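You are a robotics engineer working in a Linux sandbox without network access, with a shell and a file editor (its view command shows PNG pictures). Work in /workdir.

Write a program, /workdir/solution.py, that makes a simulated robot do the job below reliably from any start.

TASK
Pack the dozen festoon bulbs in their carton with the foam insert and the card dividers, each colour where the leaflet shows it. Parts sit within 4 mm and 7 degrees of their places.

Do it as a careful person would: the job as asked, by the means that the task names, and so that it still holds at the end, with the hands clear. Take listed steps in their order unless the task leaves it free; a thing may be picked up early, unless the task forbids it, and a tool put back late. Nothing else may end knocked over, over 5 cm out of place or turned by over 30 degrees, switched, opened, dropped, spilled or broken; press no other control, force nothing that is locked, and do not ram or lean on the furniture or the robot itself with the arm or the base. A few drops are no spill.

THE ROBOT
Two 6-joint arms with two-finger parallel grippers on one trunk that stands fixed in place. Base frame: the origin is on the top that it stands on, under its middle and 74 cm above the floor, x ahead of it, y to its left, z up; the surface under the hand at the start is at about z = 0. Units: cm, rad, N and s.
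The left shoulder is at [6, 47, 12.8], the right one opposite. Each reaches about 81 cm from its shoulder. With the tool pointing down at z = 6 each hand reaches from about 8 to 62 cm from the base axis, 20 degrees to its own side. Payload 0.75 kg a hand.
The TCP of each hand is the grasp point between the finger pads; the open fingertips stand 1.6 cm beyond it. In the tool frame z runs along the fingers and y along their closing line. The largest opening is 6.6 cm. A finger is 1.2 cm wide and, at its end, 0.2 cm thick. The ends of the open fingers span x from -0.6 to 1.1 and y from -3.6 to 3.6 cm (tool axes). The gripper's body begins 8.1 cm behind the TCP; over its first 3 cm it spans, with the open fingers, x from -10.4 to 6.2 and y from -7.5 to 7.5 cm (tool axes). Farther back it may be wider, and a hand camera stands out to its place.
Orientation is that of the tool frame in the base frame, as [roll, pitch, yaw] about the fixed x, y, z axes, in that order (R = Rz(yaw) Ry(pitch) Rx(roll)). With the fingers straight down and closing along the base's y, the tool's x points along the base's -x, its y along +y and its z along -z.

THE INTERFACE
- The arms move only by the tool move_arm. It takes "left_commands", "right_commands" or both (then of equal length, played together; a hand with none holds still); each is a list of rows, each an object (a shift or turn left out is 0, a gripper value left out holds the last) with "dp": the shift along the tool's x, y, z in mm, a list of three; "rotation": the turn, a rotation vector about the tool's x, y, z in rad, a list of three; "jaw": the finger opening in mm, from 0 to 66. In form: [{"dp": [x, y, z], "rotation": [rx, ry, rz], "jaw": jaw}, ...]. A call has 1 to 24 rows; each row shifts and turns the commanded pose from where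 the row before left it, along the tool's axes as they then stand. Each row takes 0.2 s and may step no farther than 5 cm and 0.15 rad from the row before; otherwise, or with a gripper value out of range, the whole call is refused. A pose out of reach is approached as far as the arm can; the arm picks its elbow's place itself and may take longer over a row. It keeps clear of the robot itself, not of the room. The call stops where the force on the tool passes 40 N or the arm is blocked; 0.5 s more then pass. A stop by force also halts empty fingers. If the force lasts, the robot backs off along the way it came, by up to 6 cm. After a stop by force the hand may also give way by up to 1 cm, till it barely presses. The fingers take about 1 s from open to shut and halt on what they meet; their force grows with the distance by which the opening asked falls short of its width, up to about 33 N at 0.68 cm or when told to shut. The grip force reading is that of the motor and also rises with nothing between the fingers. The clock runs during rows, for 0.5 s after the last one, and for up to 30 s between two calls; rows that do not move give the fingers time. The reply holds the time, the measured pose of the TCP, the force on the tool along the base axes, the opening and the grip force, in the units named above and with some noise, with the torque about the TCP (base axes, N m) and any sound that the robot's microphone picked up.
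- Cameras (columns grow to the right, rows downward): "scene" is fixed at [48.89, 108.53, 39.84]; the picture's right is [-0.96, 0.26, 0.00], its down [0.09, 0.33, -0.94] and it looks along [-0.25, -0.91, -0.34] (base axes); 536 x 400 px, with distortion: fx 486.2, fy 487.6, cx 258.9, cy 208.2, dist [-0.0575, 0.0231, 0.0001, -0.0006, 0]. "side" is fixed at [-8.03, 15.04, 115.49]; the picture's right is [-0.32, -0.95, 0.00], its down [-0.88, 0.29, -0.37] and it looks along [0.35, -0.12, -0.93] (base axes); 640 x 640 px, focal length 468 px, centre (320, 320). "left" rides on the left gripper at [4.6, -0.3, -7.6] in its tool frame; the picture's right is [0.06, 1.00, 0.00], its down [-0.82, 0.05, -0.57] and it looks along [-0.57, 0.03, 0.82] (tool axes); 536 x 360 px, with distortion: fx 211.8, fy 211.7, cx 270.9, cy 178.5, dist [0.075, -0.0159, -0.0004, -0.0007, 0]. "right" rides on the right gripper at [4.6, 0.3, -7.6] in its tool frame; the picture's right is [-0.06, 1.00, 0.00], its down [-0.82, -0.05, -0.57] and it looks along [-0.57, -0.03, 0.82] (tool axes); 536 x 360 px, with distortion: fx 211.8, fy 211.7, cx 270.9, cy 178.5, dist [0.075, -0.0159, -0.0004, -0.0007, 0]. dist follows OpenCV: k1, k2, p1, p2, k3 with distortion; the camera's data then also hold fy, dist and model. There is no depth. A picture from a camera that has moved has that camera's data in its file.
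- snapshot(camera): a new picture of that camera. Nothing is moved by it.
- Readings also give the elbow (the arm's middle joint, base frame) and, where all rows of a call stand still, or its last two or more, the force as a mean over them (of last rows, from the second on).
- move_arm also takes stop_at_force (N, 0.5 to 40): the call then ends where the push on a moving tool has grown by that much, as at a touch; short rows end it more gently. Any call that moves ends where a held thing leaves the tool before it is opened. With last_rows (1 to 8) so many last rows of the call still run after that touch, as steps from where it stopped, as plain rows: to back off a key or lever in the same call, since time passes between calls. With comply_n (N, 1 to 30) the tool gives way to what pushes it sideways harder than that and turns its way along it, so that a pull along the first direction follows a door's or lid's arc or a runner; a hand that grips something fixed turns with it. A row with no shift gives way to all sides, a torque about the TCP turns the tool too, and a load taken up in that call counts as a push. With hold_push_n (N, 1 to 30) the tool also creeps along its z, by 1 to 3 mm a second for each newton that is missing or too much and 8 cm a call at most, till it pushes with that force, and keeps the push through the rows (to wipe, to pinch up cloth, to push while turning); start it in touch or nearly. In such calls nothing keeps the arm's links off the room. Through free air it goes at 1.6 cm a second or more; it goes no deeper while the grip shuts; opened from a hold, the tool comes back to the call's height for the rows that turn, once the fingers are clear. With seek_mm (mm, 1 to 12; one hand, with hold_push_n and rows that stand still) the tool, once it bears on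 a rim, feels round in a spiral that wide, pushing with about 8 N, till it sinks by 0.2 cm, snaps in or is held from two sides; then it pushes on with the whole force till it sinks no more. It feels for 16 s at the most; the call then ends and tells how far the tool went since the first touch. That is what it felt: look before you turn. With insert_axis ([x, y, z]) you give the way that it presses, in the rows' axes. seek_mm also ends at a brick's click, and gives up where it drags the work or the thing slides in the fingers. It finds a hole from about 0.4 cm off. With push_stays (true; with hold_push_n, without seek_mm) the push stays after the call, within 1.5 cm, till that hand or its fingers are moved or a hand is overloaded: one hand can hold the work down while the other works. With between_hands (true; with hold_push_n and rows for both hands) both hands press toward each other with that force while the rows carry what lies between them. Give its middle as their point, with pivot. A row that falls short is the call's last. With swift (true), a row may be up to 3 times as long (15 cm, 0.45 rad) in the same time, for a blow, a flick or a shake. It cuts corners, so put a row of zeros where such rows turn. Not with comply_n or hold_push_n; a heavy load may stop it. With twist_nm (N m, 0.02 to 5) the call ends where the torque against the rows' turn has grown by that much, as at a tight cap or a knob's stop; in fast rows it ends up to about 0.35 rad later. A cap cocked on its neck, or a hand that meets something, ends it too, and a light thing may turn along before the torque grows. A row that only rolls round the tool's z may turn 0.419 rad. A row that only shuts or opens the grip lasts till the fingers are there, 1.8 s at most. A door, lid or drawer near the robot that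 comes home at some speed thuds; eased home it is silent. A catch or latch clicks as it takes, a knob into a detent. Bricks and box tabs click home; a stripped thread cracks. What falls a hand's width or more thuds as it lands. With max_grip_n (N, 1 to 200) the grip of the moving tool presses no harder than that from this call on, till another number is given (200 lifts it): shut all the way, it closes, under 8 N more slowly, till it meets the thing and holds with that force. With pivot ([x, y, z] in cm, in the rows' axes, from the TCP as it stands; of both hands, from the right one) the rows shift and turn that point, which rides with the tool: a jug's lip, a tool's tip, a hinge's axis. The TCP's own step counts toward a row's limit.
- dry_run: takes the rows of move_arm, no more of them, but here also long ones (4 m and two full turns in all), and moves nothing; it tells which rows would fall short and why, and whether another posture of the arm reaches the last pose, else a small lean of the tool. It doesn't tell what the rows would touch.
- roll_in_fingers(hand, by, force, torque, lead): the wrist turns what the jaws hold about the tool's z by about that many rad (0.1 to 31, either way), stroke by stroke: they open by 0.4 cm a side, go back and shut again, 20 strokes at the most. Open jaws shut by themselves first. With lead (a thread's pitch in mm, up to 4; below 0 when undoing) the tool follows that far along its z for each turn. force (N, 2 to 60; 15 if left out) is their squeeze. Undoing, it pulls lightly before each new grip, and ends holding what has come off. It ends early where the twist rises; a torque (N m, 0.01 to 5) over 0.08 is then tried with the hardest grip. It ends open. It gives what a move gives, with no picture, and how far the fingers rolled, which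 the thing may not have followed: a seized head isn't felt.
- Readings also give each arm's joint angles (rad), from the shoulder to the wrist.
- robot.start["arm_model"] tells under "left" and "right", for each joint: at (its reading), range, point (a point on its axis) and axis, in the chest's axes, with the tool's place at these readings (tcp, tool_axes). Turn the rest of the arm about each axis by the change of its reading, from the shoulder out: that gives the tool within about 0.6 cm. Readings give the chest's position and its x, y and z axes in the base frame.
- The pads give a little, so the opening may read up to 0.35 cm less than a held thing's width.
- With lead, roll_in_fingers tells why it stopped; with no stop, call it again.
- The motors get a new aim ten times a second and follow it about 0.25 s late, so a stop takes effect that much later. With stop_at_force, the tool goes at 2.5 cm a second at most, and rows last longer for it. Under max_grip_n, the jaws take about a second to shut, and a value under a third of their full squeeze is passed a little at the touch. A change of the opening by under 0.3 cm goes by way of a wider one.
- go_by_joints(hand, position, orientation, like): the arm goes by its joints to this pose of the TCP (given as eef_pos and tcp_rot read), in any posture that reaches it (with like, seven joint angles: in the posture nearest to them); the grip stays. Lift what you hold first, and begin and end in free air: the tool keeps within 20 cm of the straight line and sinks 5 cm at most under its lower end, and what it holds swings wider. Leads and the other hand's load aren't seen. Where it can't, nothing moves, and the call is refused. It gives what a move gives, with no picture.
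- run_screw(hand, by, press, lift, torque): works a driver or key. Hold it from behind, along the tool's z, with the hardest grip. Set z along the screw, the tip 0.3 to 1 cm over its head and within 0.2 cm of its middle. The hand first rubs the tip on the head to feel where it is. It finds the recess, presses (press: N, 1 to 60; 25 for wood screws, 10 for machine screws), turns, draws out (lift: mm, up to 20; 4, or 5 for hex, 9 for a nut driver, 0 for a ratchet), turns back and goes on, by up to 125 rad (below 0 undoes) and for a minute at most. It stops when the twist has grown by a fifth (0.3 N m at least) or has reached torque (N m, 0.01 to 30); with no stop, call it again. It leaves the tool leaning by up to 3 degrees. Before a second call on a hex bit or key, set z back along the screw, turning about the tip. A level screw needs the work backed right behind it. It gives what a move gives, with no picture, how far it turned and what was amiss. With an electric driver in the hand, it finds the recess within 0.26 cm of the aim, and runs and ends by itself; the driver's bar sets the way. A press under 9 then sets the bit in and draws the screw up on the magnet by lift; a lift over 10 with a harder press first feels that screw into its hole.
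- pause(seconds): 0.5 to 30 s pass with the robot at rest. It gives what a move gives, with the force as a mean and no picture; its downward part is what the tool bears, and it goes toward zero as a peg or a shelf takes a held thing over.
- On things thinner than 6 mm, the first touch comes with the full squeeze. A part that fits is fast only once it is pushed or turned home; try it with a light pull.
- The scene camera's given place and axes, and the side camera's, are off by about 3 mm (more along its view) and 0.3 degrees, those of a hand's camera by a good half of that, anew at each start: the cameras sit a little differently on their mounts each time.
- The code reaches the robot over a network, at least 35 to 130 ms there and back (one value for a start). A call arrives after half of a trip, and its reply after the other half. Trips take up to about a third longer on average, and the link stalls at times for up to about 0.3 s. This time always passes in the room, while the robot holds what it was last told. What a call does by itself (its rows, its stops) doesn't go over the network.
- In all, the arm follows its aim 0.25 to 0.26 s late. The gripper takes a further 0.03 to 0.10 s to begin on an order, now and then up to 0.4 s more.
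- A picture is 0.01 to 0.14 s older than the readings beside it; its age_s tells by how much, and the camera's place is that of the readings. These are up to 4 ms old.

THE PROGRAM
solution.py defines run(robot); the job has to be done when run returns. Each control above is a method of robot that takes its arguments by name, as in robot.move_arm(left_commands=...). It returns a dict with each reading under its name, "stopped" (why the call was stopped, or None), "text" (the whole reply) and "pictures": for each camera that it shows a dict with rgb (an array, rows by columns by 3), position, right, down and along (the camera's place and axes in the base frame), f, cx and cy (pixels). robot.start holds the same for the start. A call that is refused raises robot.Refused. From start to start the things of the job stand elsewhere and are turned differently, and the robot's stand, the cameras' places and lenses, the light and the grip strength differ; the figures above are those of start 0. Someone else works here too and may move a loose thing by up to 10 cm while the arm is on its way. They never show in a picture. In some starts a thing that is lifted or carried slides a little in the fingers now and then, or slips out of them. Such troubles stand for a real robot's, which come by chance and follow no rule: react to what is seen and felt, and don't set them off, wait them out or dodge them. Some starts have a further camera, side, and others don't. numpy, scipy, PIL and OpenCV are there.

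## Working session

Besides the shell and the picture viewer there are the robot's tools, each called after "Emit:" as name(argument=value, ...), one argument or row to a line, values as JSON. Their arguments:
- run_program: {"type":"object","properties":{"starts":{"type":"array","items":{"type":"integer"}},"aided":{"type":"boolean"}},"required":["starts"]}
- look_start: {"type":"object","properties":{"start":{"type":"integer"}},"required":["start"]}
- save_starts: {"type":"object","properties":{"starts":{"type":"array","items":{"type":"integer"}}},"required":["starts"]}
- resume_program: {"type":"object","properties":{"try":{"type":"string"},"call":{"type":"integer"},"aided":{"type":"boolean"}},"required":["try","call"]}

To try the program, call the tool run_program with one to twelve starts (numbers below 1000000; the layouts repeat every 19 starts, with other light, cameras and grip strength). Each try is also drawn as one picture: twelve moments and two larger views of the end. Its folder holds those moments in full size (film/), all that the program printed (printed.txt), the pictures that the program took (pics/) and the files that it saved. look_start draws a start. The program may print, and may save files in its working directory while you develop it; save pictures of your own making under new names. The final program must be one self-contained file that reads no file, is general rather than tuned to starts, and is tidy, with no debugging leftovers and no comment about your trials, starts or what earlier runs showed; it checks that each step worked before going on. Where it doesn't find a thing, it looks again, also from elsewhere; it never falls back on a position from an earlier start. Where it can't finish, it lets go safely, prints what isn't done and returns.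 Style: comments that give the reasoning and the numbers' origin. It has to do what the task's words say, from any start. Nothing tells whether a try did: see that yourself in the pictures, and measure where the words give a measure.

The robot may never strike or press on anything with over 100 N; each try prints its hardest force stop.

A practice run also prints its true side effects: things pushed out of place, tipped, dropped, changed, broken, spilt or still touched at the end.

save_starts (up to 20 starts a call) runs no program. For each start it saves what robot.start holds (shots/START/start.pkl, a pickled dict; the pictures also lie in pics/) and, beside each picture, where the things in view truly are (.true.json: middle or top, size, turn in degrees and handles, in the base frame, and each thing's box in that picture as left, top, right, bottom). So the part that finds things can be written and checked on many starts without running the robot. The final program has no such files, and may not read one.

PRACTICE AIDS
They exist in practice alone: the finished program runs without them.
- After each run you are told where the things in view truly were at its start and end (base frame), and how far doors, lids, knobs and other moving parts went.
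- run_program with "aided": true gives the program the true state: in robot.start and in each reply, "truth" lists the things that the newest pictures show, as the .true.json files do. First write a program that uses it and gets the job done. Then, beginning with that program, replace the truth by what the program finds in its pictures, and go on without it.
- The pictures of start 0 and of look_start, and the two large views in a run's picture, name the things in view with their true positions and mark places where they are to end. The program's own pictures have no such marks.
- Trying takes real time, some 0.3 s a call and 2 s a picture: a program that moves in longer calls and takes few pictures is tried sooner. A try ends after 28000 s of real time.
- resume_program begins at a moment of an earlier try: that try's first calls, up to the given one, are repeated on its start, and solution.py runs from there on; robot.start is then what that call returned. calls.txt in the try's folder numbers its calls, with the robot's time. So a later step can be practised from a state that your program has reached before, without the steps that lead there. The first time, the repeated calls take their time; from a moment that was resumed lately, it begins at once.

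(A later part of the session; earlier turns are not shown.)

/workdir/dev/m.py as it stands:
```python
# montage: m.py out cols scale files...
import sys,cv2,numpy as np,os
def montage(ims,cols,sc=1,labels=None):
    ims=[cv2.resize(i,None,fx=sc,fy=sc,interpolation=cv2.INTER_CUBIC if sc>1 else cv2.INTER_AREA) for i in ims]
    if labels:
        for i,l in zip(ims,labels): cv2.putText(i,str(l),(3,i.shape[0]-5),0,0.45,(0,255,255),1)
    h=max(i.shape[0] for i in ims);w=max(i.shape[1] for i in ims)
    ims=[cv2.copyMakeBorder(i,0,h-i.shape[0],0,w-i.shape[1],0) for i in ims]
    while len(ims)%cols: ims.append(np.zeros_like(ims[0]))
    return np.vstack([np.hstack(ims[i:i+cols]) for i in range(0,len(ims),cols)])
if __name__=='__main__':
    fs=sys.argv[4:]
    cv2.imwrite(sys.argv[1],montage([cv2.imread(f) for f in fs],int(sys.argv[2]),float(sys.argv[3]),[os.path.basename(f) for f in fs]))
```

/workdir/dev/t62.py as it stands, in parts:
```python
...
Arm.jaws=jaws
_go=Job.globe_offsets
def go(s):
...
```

Emit:
run_program(
  starts=[235,236,237,238,239,240,241,242,243,244,245,246],
)

```text
start 235: the program ran to its end; ended at 1710 s after 865 calls; force stops 0; side effects: none; picture: runs/036_start235/film.png
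truly, at the start (base frame, cm): foam insert middle [36.7, 49.2, 1.3], turned 129.0 degrees; long divider middle [36.0, 19.6, 3.5], turned 0.0 degrees; long divider middle [36.0, 16.0, 3.5], turned 0.0 degrees; short divider middle [36.0, 30.4, 3.0], turned 0.0 degrees; short divider middle [36.0, 26.8, 3.0], turned 0.0 degrees; short divider middle [36.0, 23.2, 3.0], turned 0.0 degrees; red festoon bulb middle [10.3, -22.4, 3.9], turned 141.0 degrees; yellow festoon bulb middle [64.2, -27.1, 3.9], turned 33.0 degrees; green festoon bulb middle [40.9, -39.2, 4.3], turned -176.0 degrees; blue festoon bulb middle [52.9, -40.7, 3.9], turned -61.0 degrees; green festoon bulb middle [36.7, -19.8, 3.9], turned 70.0 degrees; blue festoon bulb middle [47.7, -32.0, 4.3], turned -35.0 degrees; red festoon bulb middle [27.3, -32.0, 4.3], turned 12.0 degrees; yellow festoon bulb middle [19.7, -46.0, 3.9], turned 71.0 degrees; yellow festoon bulb middle [21.5, 1.3, 3.9], turned 100.0 degrees; red festoon bulb middle [40.3, -49.1, 3.9], turned 26.0 degrees
truly, at the end (base frame, cm): foam insert middle [35.8, -2.2, 1.7], turned -90.0 degrees; long divider middle [32.8, -1.9, 4.6], turned -90.0 degrees; long divider middle [38.9, -2.2, 4.6], turned -90.0 degrees; short divider middle [35.8, 4.0, 5.1], turned -2.0 degrees; short divider middle [35.8, -2.1, 5.1], turned -2.0 degrees; short divider middle [35.8, -8.2, 5.1], turned 177.0 degrees; red festoon bulb middle [29.7, 0.7, 4.3], turned -101.0 degrees; yellow festoon bulb middle [41.9, 1.0, 4.3], turned 57.0 degrees; green festoon bulb middle [41.9, -5.2, 4.3], turned -147.0 degrees; blue festoon bulb middle [41.9, -11.2, 4.3], turned -112.0 degrees; green festoon bulb middle [35.8, 7.1, 4.3], turned 75.0 degrees; blue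 festoon bulb middle [35.7, 0.9, 4.3], turned -11.0 degrees; red festoon bulb middle [35.8, -5.2, 4.3], turned 23.0 degrees; yellow festoon bulb middle [29.7, 7.1, 4.3], turned -11.0 degrees; yellow festoon bulb middle [35.9, -11.3, 4.3], turned 13.0 degrees; red festoon bulb middle [42.0, 7.1, 4.3], turned 78.0 degrees
Trying again: the blue bulb is not where it was.
Looking again: the green bulb is not to be seen in its place.
Looking again: the green bulb is not to be seen in its place.
Trying again: the green bulb is out of reach.
Looking again: the green bulb is not to be seen in its place.
Trying again: the green bulb is out of reach.
Looking again: the green bulb is not to be seen in its place.
Trying again: the green bulb is out of reach.
Looking again: the green bulb is not to be seen in its place.
Trying again: the green bulb is out of reach.
Looking again: the green bulb is not to be seen in its place.
Trying again: the green bulb is out of reach.
Looking again: the green bulb is not to be seen in its place.
Trying again: the green bulb is out of reach.
Looking again: the green bulb is not to be seen in its place.
Trying again: the green bulb is out of reach.
Looking again: the green bulb is not to be seen in its place.
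Trying again: the green bulb is out of reach.
Looking again: the green bulb is not to be seen in its place.
Trying again: the green bulb is out of reach.
Looking again: the green bulb is not to be seen in its place.
Trying again: the green bulb is out of reach.
Looking again: the green bulb is not to be seen in its place.
Trying again: the green bulb is out of reach.
Looking again: the green bulb is not to be seen in its place.
Trying again: the green bulb is out of reach.
Looking again: the green bulb is not to be seen in its place.
Trying again: the green bulb is out of reach.
Not packed: a green bulb.

start 236: the program ran to its end; ended at 1302 s after 760 calls; force stops 0; side effects: none; picture: runs/036_start236/film.png
truly, at the start (base frame, cm): foam insert middle [35.9, 42.3, 1.3], turned 46.0 degrees; long divider middle [36.0, 14.6, 3.5], turned 0.0 degrees; long divider middle [36.0, 11.0, 3.5], turned 0.0 degrees; short divider middle [36.0, 25.4, 3.0], turned 0.0 degrees; short divider middle [36.0, 21.8, 3.0], turned 0.0 degrees; short divider middle [36.0, 18.2, 3.0], turned 0.0 degrees; red festoon bulb middle [57.2, -31.8, 3.9], turned -86.0 degrees; yellow festoon bulb middle [45.5, -52.0, 3.9], turned -172.0 degrees; green festoon bulb middle [56.1, -40.0, 3.9], turned -146.0 degrees; blue festoon bulb middle [38.8, -51.8, 3.9], turned -89.0 degrees; green festoon bulb middle [21.6, -52.4, 3.9], turned 82.0 degrees; blue festoon bulb middle [33.2, -24.4, 3.9], turned 129.0 degrees; red festoon bulb middle [15.9, -18.0, 3.9], turned 17.0 degrees; yellow festoon bulb middle [34.1, -37.0, 4.3], turned 59.0 degrees; yellow festoon bulb middle [18.2, 5.1, 3.9], turned 60.0 degrees; red festoon bulb middle [25.1, -23.5, 3.9], turned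 -100.0 degrees
truly, at the end (base frame, cm): foam insert middle [36.0, -7.0, 1.7], turned -90.0 degrees; long divider middle [33.0, -6.9, 4.6], turned -90.0 degrees; long divider middle [39.1, -6.9, 4.6], turned -90.0 degrees; short divider middle [36.0, -0.8, 5.1], turned 0.0 degrees; short divider middle [36.0, -7.0, 5.1], turned 180.0 degrees; short divider middle [36.0, -13.0, 5.1], turned 180.0 degrees; red festoon bulb middle [29.8, -3.9, 4.3], turned 3.0 degrees; yellow festoon bulb middle [29.9, 2.2, 4.3], turned -34.0 degrees; green festoon bulb middle [42.0, -10.1, 4.3], turned -109.0 degrees; blue festoon bulb middle [29.9, -10.2, 4.3], turned 56.0 degrees; green festoon bulb middle [29.8, -16.3, 4.3], turned -6.0 degrees; blue festoon bulb middle [42.1, -16.3, 4.3], turned 43.0 degrees; red festoon bulb middle [42.1, 2.0, 4.3], turned -11.0 degrees; yellow festoon bulb middle [35.9, -16.2, 4.3], turned -7.0 degrees; yellow festoon bulb middle [42.0, -4.0, 4.3], turned 30.0 degrees; red festoon bulb middle [35.9, -10.1, 4.3], turned -104.0 degrees
The carton is packed.

start 237: the program ran to its end; ended at 1360 s after 818 calls; force stops 0; side effects: none; picture: runs/036_start237/film.png
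truly, at the start (base frame, cm): foam insert middle [34.7, 50.1, 1.3], turned -139.0 degrees; long divider middle [36.0, 19.6, 3.5], turned 0.0 degrees; long divider middle [36.0, 16.0, 3.5], turned 0.0 degrees; short divider middle [36.0, 30.4, 3.0], turned 0.0 degrees; short divider middle [36.0, 26.8, 3.0], turned 0.0 degrees; short divider middle [36.0, 23.2, 3.0], turned 0.0 degrees; red festoon bulb middle [27.3, -39.2, 4.3], turned 90.0 degrees; yellow festoon bulb middle [34.1, -39.2, 4.3], turned 137.0 degrees; green festoon bulb middle [20.0, -44.9, 3.9], turned 120.0 degrees; blue festoon bulb middle [18.8, -34.5, 3.9], turned 139.0 degrees; green festoon bulb middle [40.9, -32.0, 4.3], turned -82.0 degrees; blue festoon bulb middle [59.9, -27.9, 3.9], turned 36.0 degrees; red festoon bulb middle [9.8, -10.6, 3.9], turned -27.0 degrees; yellow festoon bulb middle [33.4, -48.5, 3.9], turned 174.0 degrees; yellow festoon bulb middle [15.0, -2.6, 3.9], turned 19.0 degrees; red festoon bulb middle [49.3, -19.7, 3.9], turned -67.0 degrees
truly, at the end (base frame, cm): foam insert middle [36.0, -2.0, 1.7], turned 90.0 degrees; long divider middle [33.0, -2.0, 4.6], turned -90.0 degrees; long divider middle [39.1, -1.8, 4.6], turned -90.0 degrees; short divider middle [36.1, 4.2, 5.1], turned 2.0 degrees; short divider middle [36.1, -1.9, 5.1], turned 2.0 degrees; short divider middle [36.1, -8.0, 5.1], turned -178.0 degrees; red festoon bulb middle [30.0, 1.0, 4.3], turned -155.0 degrees; yellow festoon bulb middle [35.9, -11.3, 4.3], turned 79.0 degrees; green festoon bulb middle [35.9, 7.1, 4.3], turned 8.0 degrees; blue festoon bulb middle [35.9, 1.0, 4.3], turned -11.0 degrees; green festoon bulb middle [42.0, -5.1, 4.3], turned -57.0 degrees; blue festoon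 bulb middle [42.0, -11.1, 4.3], turned -30.0 degrees; red festoon bulb middle [42.1, 7.2, 4.3], turned -64.0 degrees; yellow festoon bulb middle [29.8, 7.1, 4.3], turned -50.0 degrees; yellow festoon bulb middle [42.0, 1.0, 4.3], turned -11.0 degrees; red festoon bulb middle [35.9, -5.0, 4.3], turned -56.0 degrees
Trying again: the blue bulb is not where it was.
The carton is packed.

start 238: the program ran to its end; ended at 1228 s after 741 calls; force stops 0; side effects: none; picture: runs/036_start238/film.png
truly, at the start (base frame, cm): foam insert middle [32.7, 49.6, 1.3], turned 147.0 degrees; long divider middle [36.0, 19.6, 3.5], turned 0.0 degrees; long divider middle [36.0, 16.0, 3.5], turned 0.0 degrees; short divider middle [36.0, 30.4, 3.0], turned 0.0 degrees; short divider middle [36.0, 26.8, 3.0], turned 0.0 degrees; short divider middle [36.0, 23.2, 3.0], turned 0.0 degrees; red festoon bulb middle [21.6, -14.4, 3.9], turned 123.0 degrees; yellow festoon bulb middle [62.2, -32.7, 3.9], turned 167.0 degrees; green festoon bulb middle [42.3, -51.9, 3.9], turned -6.0 degrees; blue festoon bulb middle [26.8, -48.6, 3.9], turned -72.0 degrees; green festoon bulb middle [8.7, -26.1, 3.9], turned -92.0 degrees; blue festoon bulb middle [50.7, -50.1, 3.9], turned -158.0 degrees; red festoon bulb middle [10.0, -14.9, 3.9], turned 100.0 degrees; yellow festoon bulb middle [34.1, -32.0, 4.3], turned 59.0 degrees; yellow festoon bulb middle [20.0, -47.3, 3.9], turned 177.0 degrees; red festoon bulb middle [35.4, -49.0, 3.9], turned -170.0 degrees
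truly, at the end (base frame, cm): foam insert middle [36.0, -1.9, 1.7], turned -90.0 degrees; long divider middle [33.0, -1.9, 4.6], turned -90.0 degrees; long divider middle [39.0, -1.9, 4.6], turned -90.0 degrees; short divider middle [36.0, 4.2, 5.1], turned 0.0 degrees; short divider middle [36.0, -1.9, 5.1], turned 0.0 degrees; short divider middle [36.0, -8.0, 5.1], turned 180.0 degrees; red festoon bulb middle [35.8, -5.0, 4.3], turned 101.0 degrees; yellow festoon bulb middle [35.9, -11.0, 4.3], turned 106.0 degrees; green festoon bulb middle [42.1, -4.9, 4.3], turned 47.0 degrees; blue festoon bulb middle [29.8, -5.0, 4.3], turned 100.0 degrees; green festoon bulb middle [35.9, 7.1, 4.3], turned -56.0 degrees; blue festoon bulb middle [35.9, 1.1, 4.3], turned -108.0 degrees; red festoon bulb middle [29.9, 1.1, 4.3], turned 150.0 degrees; yellow festoon bulb middle [42.0, 1.1, 4.3], turned 79.0 degrees; yellow festoon bulb middle [29.8, 7.2, 4.3], turned 67.0 degrees; red festoon bulb middle [42.0, 7.3, 4.3], turned -124.0 degrees
Trying again: the right arm was stopped: stopped in row 5 (right hand): the held thing left the tool; the commanded pose is now the measured one.
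The carton is packed.

start 239: the program ran to its end; ended at 1357 s after 861 calls; force stops 0; side effects: none; picture: runs/036_start239/film.png
truly, at the start (base frame, cm): foam insert middle [32.3, 51.5, 1.3], turned 18.0 degrees; long divider middle [31.0, 24.6, 3.5], turned 0.0 degrees; long divider middle [31.0, 21.0, 3.5], turned 0.0 degrees; short divider middle [31.0, 35.4, 3.0], turned 0.0 degrees; short divider middle [31.0, 31.8, 3.0], turned 0.0 degrees; short divider middle [31.0, 28.2, 3.0], turned 0.0 degrees; red festoon bulb middle [22.3, -34.2, 4.3], turned 90.0 degrees; yellow festoon bulb middle [29.1, -34.2, 4.3], turned 137.0 degrees; green festoon bulb middle [15.7, -27.8, 3.9], turned 34.0 degrees; blue festoon bulb middle [35.8, -48.3, 3.9], turned 137.0 degrees; green festoon bulb middle [5.4, -23.0, 3.9], turned -176.0 degrees; blue festoon bulb middle [60.2, -35.8, 3.9], turned 178.0 degrees; red festoon bulb middle [27.1, -45.7, 3.9], turned -35.0 degrees; yellow festoon bulb middle [14.3, -14.0, 3.9], turned -8.0 degrees; yellow festoon bulb middle [60.7, -20.0, 3.9], turned -95.0 degrees; red festoon bulb middle [15.1, 5.3, 3.9], turned 13.0 degrees
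truly, at the end (base frame, cm): foam insert middle [31.1, 3.0, 1.7], turned -90.0 degrees; long divider middle [28.0, 3.1, 4.6], turned -90.0 degrees; long divider middle [34.1, 3.0, 4.6], turned -90.0 degrees; short divider middle [31.0, 9.1, 5.1], turned -1.0 degrees; short divider middle [31.0, 3.1, 5.1], turned -1.0 degrees; short divider middle [31.0, -3.0, 5.1], turned -1.0 degrees; red festoon bulb middle [24.9, 6.2, 4.3], turned 99.0 degrees; yellow festoon bulb middle [25.0, 12.2, 4.3], turned 95.0 degrees; green festoon bulb middle [25.1, -6.1, 4.3], turned 45.0 degrees; blue festoon bulb middle [31.1, 6.0, 4.3], turned -174.0 degrees; green festoon bulb middle [31.0, 12.1, 4.3], turned 52.0 degrees; blue festoon bulb middle [37.2, -6.1, 4.3], turned 124.0 degrees; red festoon bulb middle [31.1, -0.1, 4.3], turned -25.0 degrees; yellow festoon bulb middle [31.1, -6.0, 4.3], turned -115.0 degrees; yellow festoon bulb middle [37.3, 6.0, 4.3], turned -79.0 degrees; red festoon bulb middle [37.1, 12.2, 4.3], turned -31.0 degrees
Trying again: the long divider did not enter its slot.
Trying again: the short divider did not enter its slot.
Trying again: the right arm does not reach far enough.
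Trying again: the green bulb did not enter its hole.
The carton is packed.

start 240: the program ran to its end; ended at 1281 s after 763 calls; force stops 0; side effects: none; picture: runs/036_start240/film.png
truly, at the start (base frame, cm): foam insert middle [30.2, 51.7, 1.3], turned 99.0 degrees; long divider middle [36.0, 24.6, 3.5], turned 0.0 degrees; long divider middle [36.0, 21.0, 3.5], turned 0.0 degrees; short divider middle [36.0, 35.4, 3.0], turned 0.0 degrees; short divider middle [36.0, 31.8, 3.0], turned 0.0 degrees; short divider middle [36.0, 28.2, 3.0], turned 0.0 degrees; red festoon bulb middle [37.0, -42.8, 3.9], turned 12.0 degrees; yellow festoon bulb middle [34.1, -34.2, 4.3], turned 137.0 degrees; green festoon bulb middle [44.8, -45.7, 3.9], turned 114.0 degrees; blue festoon bulb middle [58.9, -41.3, 3.9], turned -91.0 degrees; green festoon bulb middle [19.3, -26.6, 3.9], turned 148.0 degrees; blue festoon bulb middle [66.1, -23.3, 3.9], turned 103.0 degrees; red festoon bulb middle [27.3, -27.0, 4.3], turned 12.0 degrees; yellow festoon bulb middle [34.1, -27.0, 4.3], turned 59.0 degrees; yellow festoon bulb middle [27.4, -44.5, 3.9], turned -62.0 degrees; red festoon bulb middle [19.8, -2.3, 3.9], turned 100.0 degrees
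truly, at the end (base frame, cm): foam insert middle [36.1, 3.1, 1.7], turned -90.0 degrees; long divider middle [33.1, 3.0, 4.6], turned -90.0 degrees; long divider middle [39.2, 3.1, 4.6], turned -90.0 degrees; short divider middle [36.1, 9.2, 5.1], turned 2.0 degrees; short divider middle [36.1, 3.1, 5.1], turned 2.0 degrees; short divider middle [36.2, -3.0, 5.1], turned 2.0 degrees; red festoon bulb middle [36.1, 0.2, 4.3], turned 52.0 degrees; yellow festoon bulb middle [42.1, 6.3, 4.3], turned 145.0 degrees; green festoon bulb middle [42.2, 0.2, 4.3], turned 158.0 degrees; blue festoon bulb middle [36.1, 6.3, 4.3], turned -54.0 degrees; green festoon bulb middle [30.0, -5.9, 4.3], turned 47.0 degrees; blue festoon bulb middle [42.3, -6.0, 4.3], turned 125.0 degrees; red festoon bulb middle [29.9, 6.2, 4.3], turned 57.0 degrees; yellow festoon bulb middle [29.9, 12.4, 4.3], turned 82.0 degrees; yellow festoon bulb middle [36.1, -5.9, 4.3], turned -124.0 degrees; red festoon bulb middle [42.2, 12.4, 4.3], turned 83.0 degrees
The carton is packed.

start 241: the program ran to its end; ended at 1249 s after 782 calls; force stops 0; side effects: none; picture: runs/036_start241/film.png
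truly, at the start (base frame, cm): foam insert middle [42.7, 47.8, 1.3], turned 103.0 degrees; long divider middle [36.0, 19.6, 3.5], turned 0.0 degrees; long divider middle [36.0, 16.0, 3.5], turned 0.0 degrees; short divider middle [36.0, 30.4, 3.0], turned 0.0 degrees; short divider middle [36.0, 26.8, 3.0], turned 0.0 degrees; short divider middle [36.0, 23.2, 3.0], turned 0.0 degrees; red festoon bulb middle [61.6, -40.9, 3.9], turned -135.0 degrees; yellow festoon bulb middle [44.9, -45.1, 3.9], turned -27.0 degrees; green festoon bulb middle [13.1, -19.7, 3.9], turned -39.0 degrees; blue festoon bulb middle [36.3, -51.1, 3.9], turned 87.0 degrees; green festoon bulb middle [27.1, -51.9, 3.9], turned 3.0 degrees; blue festoon bulb middle [53.2, -35.6, 3.9], turned 88.0 degrees; red festoon bulb middle [36.2, -20.0, 3.9], turned 142.0 degrees; yellow festoon bulb middle [34.1, -32.0, 4.3], turned 59.0 degrees; yellow festoon bulb middle [59.7, -31.1, 3.9], turned 81.0 degrees; red festoon bulb middle [7.9, -32.2, 1.9], turned 31.0 degrees
truly, at the end (base frame, cm): foam insert middle [36.0, -1.9, 1.7], turned -90.0 degrees; long divider middle [33.0, -1.9, 4.6], turned -90.0 degrees; long divider middle [39.1, -1.8, 4.6], turned -90.0 degrees; short divider middle [36.0, 4.3, 5.1], turned 0.0 degrees; short divider middle [36.0, -1.8, 5.1], turned 0.0 degrees; short divider middle [36.1, -7.9, 5.1], turned -180.0 degrees; red festoon bulb middle [42.1, 7.1, 4.3], turned -102.0 degrees; yellow festoon bulb middle [35.9, -11.1, 4.3], turned -79.0 degrees; green festoon bulb middle [30.0, -11.2, 4.3], turned 79.0 degrees; blue festoon bulb middle [30.0, -5.1, 4.3], turned -128.0 degrees; green festoon bulb middle [35.9, 7.2, 4.3], turned 58.0 degrees; blue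 festoon bulb middle [42.1, -11.0, 4.3], turned 32.0 degrees; red festoon bulb middle [35.9, -5.1, 4.3], turned 146.0 degrees; yellow festoon bulb middle [29.9, 7.1, 4.3], turned 169.0 degrees; yellow festoon bulb middle [42.1, 1.0, 4.3], turned 110.0 degrees; red festoon bulb middle [30.0, 1.0, 4.3], turned 96.0 degrees
Trying again: the red bulb is not where it was.
The carton is packed.

start 242: the program ran to its end; ended at 1404 s after 834 calls; force stops 0; side effects: none; picture: runs/036_start242/film.png
truly, at the start (base frame, cm): foam insert middle [43.8, 52.1, 1.3], turned 32.0 degrees; long divider middle [36.0, 19.6, 3.5], turned 0.0 degrees; long divider middle [36.0, 16.0, 3.5], turned 0.0 degrees; short divider middle [36.0, 30.4, 3.0], turned 0.0 degrees; short divider middle [36.0, 26.8, 3.0], turned 0.0 degrees; short divider middle [36.0, 23.2, 3.0], turned 0.0 degrees; red festoon bulb middle [34.5, -19.2, 3.9], turned -94.0 degrees; yellow festoon bulb middle [41.8, -19.0, 3.9], turned -11.0 degrees; green festoon bulb middle [7.1, -30.9, 3.9], turned 106.0 degrees; blue festoon bulb middle [8.1, -21.3, 3.9], turned 15.0 degrees; green festoon bulb middle [47.7, -50.0, 3.9], turned 132.0 degrees; blue festoon bulb middle [52.2, -30.1, 3.9], turned -153.0 degrees; red festoon bulb middle [17.5, -18.5, 3.9], turned -178.0 degrees; yellow festoon bulb middle [16.3, -6.1, 3.9], turned 137.0 degrees; yellow festoon bulb middle [15.4, -46.5, 4.3], turned 13.0 degrees; red festoon bulb middle [29.9, -48.8, 3.9], turned 23.0 degrees
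truly, at the end (base frame, cm): foam insert middle [36.1, -1.9, 1.7], turned -90.0 degrees; long divider middle [33.0, -1.8, 4.6], turned -90.0 degrees; long divider middle [39.2, -1.8, 4.6], turned -90.0 degrees; short divider middle [36.1, 4.3, 5.1], turned 0.0 degrees; short divider middle [36.1, -1.8, 5.1], turned 0.0 degrees; short divider middle [36.1, -7.9, 5.1], turned -180.0 degrees; red festoon bulb middle [42.1, 7.3, 4.3], turned -96.0 degrees; yellow festoon bulb middle [36.1, -11.1, 4.3], turned -110.0 degrees; green festoon bulb middle [30.0, -11.2, 4.3], turned 124.0 degrees; blue festoon bulb middle [29.9, -5.0, 4.3], turned 17.0 degrees; green festoon bulb middle [42.2, -4.9, 4.3], turned -177.0 degrees; blue festoon bulb middle [36.1, 1.1, 4.3], turned -126.0 degrees; red festoon bulb middle [30.0, 1.1, 4.3], turned 0.0 degrees; yellow festoon bulb middle [42.2, 1.1, 4.3], turned 104.0 degrees; yellow festoon bulb middle [29.9, 7.2, 4.3], turned 99.0 degrees; red festoon bulb middle [36.1, -4.9, 4.3], turned 76.0 degrees
Trying again: the red bulb is not where it was.
The carton is packed.

start 243: the program ran to its end; ended at 1558 s after 896 calls; force stops 0; side effects: none; picture: runs/036_start243/film.png
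truly, at the start (base frame, cm): foam insert middle [31.8, 40.2, 1.3], turned 10.0 degrees; long divider middle [36.0, 14.6, 3.5], turned 0.0 degrees; long divider middle [36.0, 11.0, 3.5], turned 0.0 degrees; short divider middle [36.0, 25.4, 3.0], turned 0.0 degrees; short divider middle [36.0, 21.8, 3.0], turned 0.0 degrees; short divider middle [36.0, 18.2, 3.0], turned 0.0 degrees; red festoon bulb middle [12.8, -38.5, 4.3], turned -87.0 degrees; yellow festoon bulb middle [15.8, -50.6, 4.3], turned 115.0 degrees; green festoon bulb middle [43.8, -52.7, 3.9], turned 19.0 degrees; blue festoon bulb middle [47.7, -44.2, 4.3], turned -129.0 degrees; green festoon bulb middle [25.0, -52.5, 3.9], turned 180.0 degrees; blue festoon bulb middle [51.4, -54.3, 3.9], turned -37.0 degrees; red festoon bulb middle [16.1, -18.7, 3.9], turned 169.0 degrees; yellow festoon bulb middle [65.9, -37.4, 3.9], turned -175.0 degrees; yellow festoon bulb middle [49.9, -21.5, 3.9], turned -118.0 degrees; red festoon bulb middle [16.9, -8.4, 3.9], turned -55.0 degrees
truly, at the end (base frame, cm): foam insert middle [36.0, -7.0, 1.7], turned -90.0 degrees; long divider middle [33.0, -6.9, 4.6], turned -90.0 degrees; long divider middle [39.1, -6.9, 4.6], turned -90.0 degrees; short divider middle [36.0, -0.8, 5.1], turned 0.0 degrees; short divider middle [36.0, -6.9, 5.1], turned 180.0 degrees; short divider middle [36.0, -13.1, 5.1], turned 180.0 degrees; red festoon bulb middle [29.8, -4.0, 4.3], turned 38.0 degrees; yellow festoon bulb middle [29.9, 2.1, 4.3], turned -101.0 degrees; green festoon bulb middle [42.2, -10.0, 4.3], turned 75.0 degrees; blue festoon bulb middle [36.0, -3.8, 4.3], turned -81.0 degrees; green festoon bulb middle [29.8, -16.2, 4.3], turned 77.0 degrees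; blue festoon bulb middle [42.1, -16.2, 4.3], turned -74.0 degrees; red festoon bulb middle [35.9, -9.9, 4.3], turned 146.0 degrees; yellow festoon bulb middle [42.0, -3.9, 4.3], turned -141.0 degrees; yellow festoon bulb middle [35.9, -16.1, 4.3], turned 106.0 degrees; red festoon bulb middle [42.0, 2.3, 4.3], turned -82.0 degrees
Trying again: the long divider did not enter its slot.
Trying again: there is no room to grip the red bulb.
The carton is packed.

start 244: the simulator could not run this start; take another

start 245: the program ran to its end; ended at 1385 s after 810 calls; force stops 0; side effects: none; picture: runs/036_start245/film.png
truly, at the start (base frame, cm): foam insert middle [34.2, 48.7, 1.3], turned -27.0 degrees; long divider middle [36.0, 19.6, 3.5], turned 0.0 degrees; long divider middle [36.0, 16.0, 3.5], turned 0.0 degrees; short divider middle [36.0, 30.4, 3.0], turned 0.0 degrees; short divider middle [36.0, 26.8, 3.0], turned 0.0 degrees; short divider middle [36.0, 23.2, 3.0], turned 0.0 degrees; red festoon bulb middle [17.4, -21.9, 3.9], turned -28.0 degrees; yellow festoon bulb middle [13.9, -38.6, 4.3], turned 15.0 degrees; green festoon bulb middle [34.1, -50.6, 3.9], turned -175.0 degrees; blue festoon bulb middle [52.7, -42.6, 3.9], turned 11.0 degrees; green festoon bulb middle [52.2, -34.6, 3.9], turned -96.0 degrees; blue festoon bulb middle [13.5, -31.4, 3.9], turned 18.0 degrees; red festoon bulb middle [19.1, -47.4, 3.9], turned -29.0 degrees; yellow festoon bulb middle [47.0, -19.4, 3.9], turned -31.0 degrees; yellow festoon bulb middle [18.1, -5.8, 3.9], turned -151.0 degrees; red festoon bulb middle [16.0, -14.2, 3.9], turned -75.0 degrees
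truly, at the end (base frame, cm): foam insert middle [36.2, -1.9, 1.7], turned 90.0 degrees; long divider middle [33.2, -1.8, 4.6], turned -90.0 degrees; long divider middle [39.3, -1.9, 4.6], turned -90.0 degrees; short divider middle [36.2, 4.3, 5.1], turned -1.0 degrees; short divider middle [36.2, -1.8, 5.1], turned -1.0 degrees; short divider middle [36.2, -7.9, 5.1], turned 178.0 degrees; red festoon bulb middle [36.0, -4.9, 4.3], turned -79.0 degrees; yellow festoon bulb middle [30.0, 7.3, 4.3], turned -27.0 degrees; green festoon bulb middle [30.1, -11.1, 4.3], turned -34.0 degrees; blue festoon bulb middle [42.2, -11.1, 4.3], turned -36.0 degrees; green festoon bulb middle [42.2, -4.9, 4.3], turned -65.0 degrees; blue festoon bulb middle [30.1, -4.9, 4.3], turned -120.0 degrees; red festoon bulb middle [29.9, 1.2, 4.3], turned -100.0 degrees; yellow festoon bulb middle [36.0, -11.0, 4.3], turned -124.0 degrees; yellow festoon bulb middle [42.2, 1.1, 4.3], turned -180.0 degrees; red festoon bulb middle [42.3, 7.3, 4.3], turned -101.0 degrees
The carton is packed.

start 246: the program ran to its end; ended at 1281 s after 755 calls; force stops 0; side effects: none; picture: runs/036_start246/film.png
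truly, at the start (base frame, cm): foam insert middle [32.8, 49.4, 1.3], turned 44.0 degrees; long divider middle [36.0, 19.6, 3.5], turned 0.0 degrees; long divider middle [36.0, 16.0, 3.5], turned 0.0 degrees; short divider middle [36.0, 30.4, 3.0], turned 0.0 degrees; short divider middle [36.0, 26.8, 3.0], turned 0.0 degrees; short divider middle [36.0, 23.2, 3.0], turned 0.0 degrees; red festoon bulb middle [53.1, -38.2, 3.9], turned 161.0 degrees; yellow festoon bulb middle [16.6, -28.4, 3.9], turned -65.0 degrees; green festoon bulb middle [42.5, -49.2, 3.9], turned -108.0 degrees; blue festoon bulb middle [60.2, -26.9, 3.9], turned -179.0 degrees; green festoon bulb middle [40.9, -32.0, 4.3], turned -82.0 degrees; blue festoon bulb middle [8.3, -30.7, 3.9], turned -63.0 degrees; red festoon bulb middle [27.3, -32.0, 4.3], turned 12.0 degrees; yellow festoon bulb middle [30.4, -19.6, 3.9], turned -25.0 degrees; yellow festoon bulb middle [30.5, -50.3, 3.9], turned -54.0 degrees; red festoon bulb middle [22.6, -2.8, 3.9], turned -98.0 degrees
truly, at the end (base frame, cm): foam insert middle [36.0, -1.9, 1.7], turned -90.0 degrees; long divider middle [33.0, -1.8, 4.6], turned -90.0 degrees; long divider middle [39.1, -1.8, 4.6], turned -90.0 degrees; short divider middle [36.0, 4.3, 5.1], turned 0.0 degrees; short divider middle [36.0, -1.8, 5.1], turned 0.0 degrees; short divider middle [36.0, -7.9, 5.1], turned 180.0 degrees; red festoon bulb middle [42.2, 7.3, 4.3], turned -167.0 degrees; yellow festoon bulb middle [29.8, 7.3, 4.3], turned -52.0 degrees; green festoon bulb middle [30.0, -11.2, 4.3], turned 124.0 degrees; blue festoon bulb middle [42.2, -11.1, 4.3], turned 116.0 degrees; green festoon bulb middle [36.0, 7.2, 4.3], turned -58.0 degrees; blue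 festoon bulb middle [30.0, -5.0, 4.3], turned 110.0 degrees; red festoon bulb middle [36.0, -5.0, 4.3], turned 12.0 degrees; yellow festoon bulb middle [42.1, 1.1, 4.3], turned -31.0 degrees; yellow festoon bulb middle [36.0, -11.0, 4.3], turned -92.0 degrees; red festoon bulb middle [29.9, 1.1, 4.3], turned 11.0 degrees
Trying again: the right arm was stopped: stopped in row 4 (right hand): the held thing left the tool; the commanded pose is now the measured one.
The carton is packed.
```

```bash
cd /workdir; ls runs/036_start235/pics/*.png | sort -V | tail -85 | sed 's/.*\///;s/.png//' | tr '\n' ' '; fs=$(ls runs/036_start235/pics/*.png | sort -V | tail -6); python3 dev/m.py /tmp/o.png 3 1 $fs
```

```text
745_right 746_left 751_left 752_right 754_right 756_right 759_right 762_right 764_right 770_right 771_left 773_right 774_left 780_right 781_left 786_left 787_right 789_right 792_right 794_right 796_right 800_right 801_left 804_right 805_left 810_right 811_left 813_right 814_left 820_right 821_left 826_left 827_right 828_right 830_left 831_right 832_right 836_right 838_left 839_right 840_right 843_right 845_left 846_right 847_right 851_right 853_left 854_right 855_right 858_right 860_left 861_right 862_right 865_right 868_left 869_right 870_right 873_right 875_left 876_right 877_right 880_right 882_left 883_right 884_right 888_right 890_left 891_right 892_right 895_right 897_left 898_right 899_right 903_right 905_left 906_right 907_right 910_right 912_left 913_right 914_right 917_right 919_left 920_right 921_right 
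```

View /tmp/o.png

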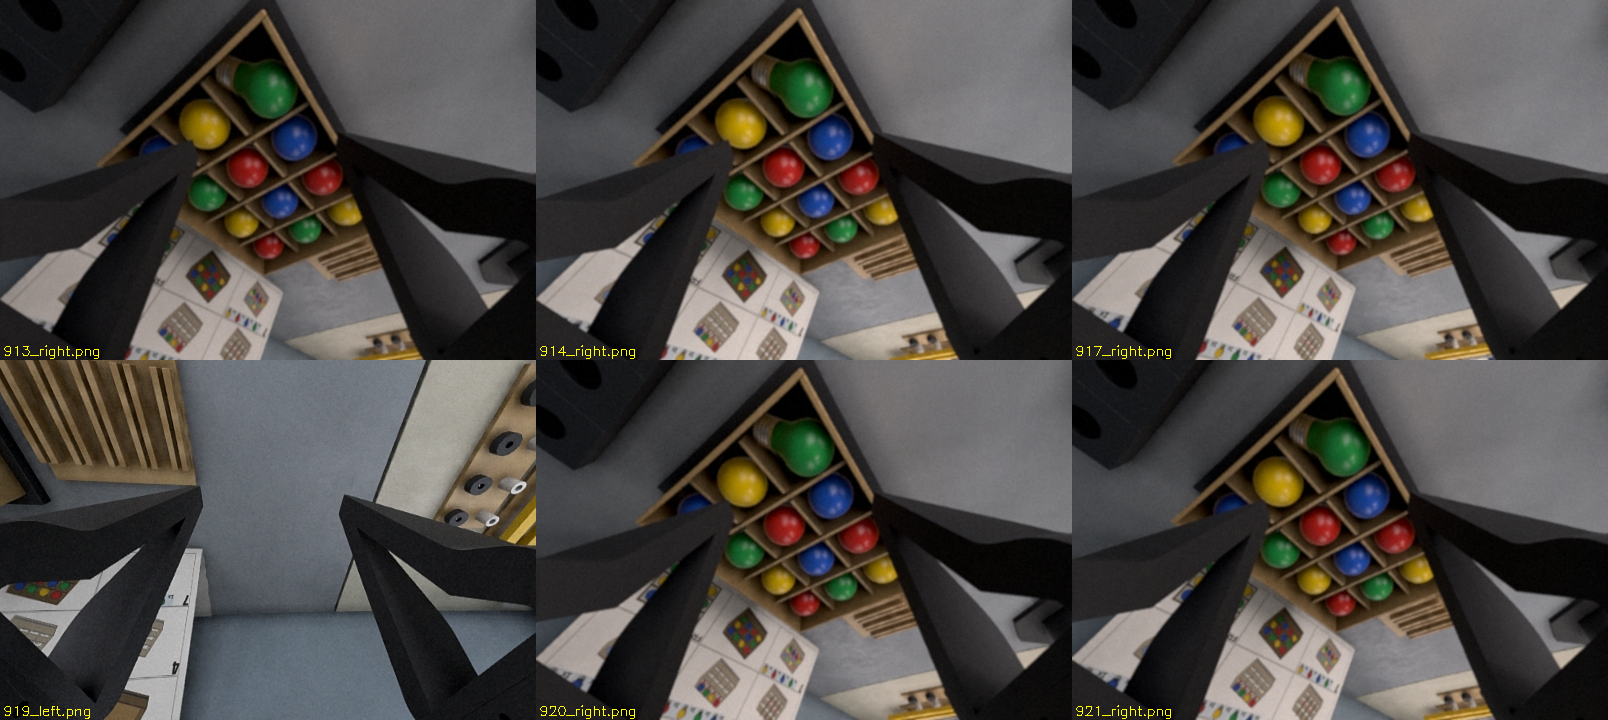

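```bash
cd /workdir; p=runs/036_start235/pics; python3 dev/m.py /tmp/o.png 4 0.9 $p/789_right.png $p/792_right.png $p/794_right.png $p/796_right.png $p/800_right.png $p/801_left.png $p/804_right.png $p/805_left.png $p/810_right.png $p/811_left.png $p/813_right.png $p/814_left.png $p/820_right.png $p/821_left.png $p/827_right.png $p/826_left.png; cd dev; sed -e 's/^_go=Job.globe_offsets/_tr=Job.track\ndef tr(s,arm,*a,**k):\n    f=fs[0];pickle.dump((dump_state(s),s.casts,list(fs)),open("\/tmp\/st_%s_%s.pkl"%(sys.argv[1],f.split("\/")[-1].split("_")[0]),"wb"));r=_tr(s,arm,*a,**k);p=arm.held;print(f[-14:],p.name,"turned %.2f"%r,"axis",p.pose()[:3,2],"foot",apply(inv(s.carton.pose())@p.pose(),p.shape.feet)[0],"in hand",(inv(arm.pose())@p.pose())[:3,3],flush=True);return r\nJob.track=tr\n_go=Job.globe_offsets/' t62.py > t67.py; (OMP_NUM_THREADS=1 timeout 570 python3 t67.py 036_start235 > /tmp/r235.txt 2>&1; tail -14 /tmp/r235.txt)
```

```text
/810_right.png green bulb turned 0.01 axis [0.038 0.036 0.999] foot [-6.206 -9.105 10.505] in hand [ 0.111 -0.031  0.733]
/813_right.png green bulb turned 0.01 axis [0.039 0.039 0.998] foot [-6.18  -9.101  3.638] in hand [ 0.105 -0.024  0.697]
/820_right.png green bulb turned 0.00 axis [0.033 0.032 0.999] foot [-6.38  -8.925  2.489] in hand [ 0.098 -0.024  0.648]
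Looking again: the green bulb is not to be seen in its place.
  far /832_right.png 8.1
carton
[-0.006 -0.147 -0.    -0.     0.     0.001]
[ 2.992  0.046  1.942  0.001  0.    -1.571]
[-3.113 -0.046  1.941 -0.001 -0.002 -1.571]
[-0.068 -6.128  2.915 -0.     0.012 -3.133]
[-0.119  0.075  2.913  0.024 -0.004  0.009]
[-0.179  6.064  2.943  0.001 -0.001  0.006]
  far /836_right.png 3.2
DESYNC /workdir/runs/036_start235/pics/838_left.png right
```

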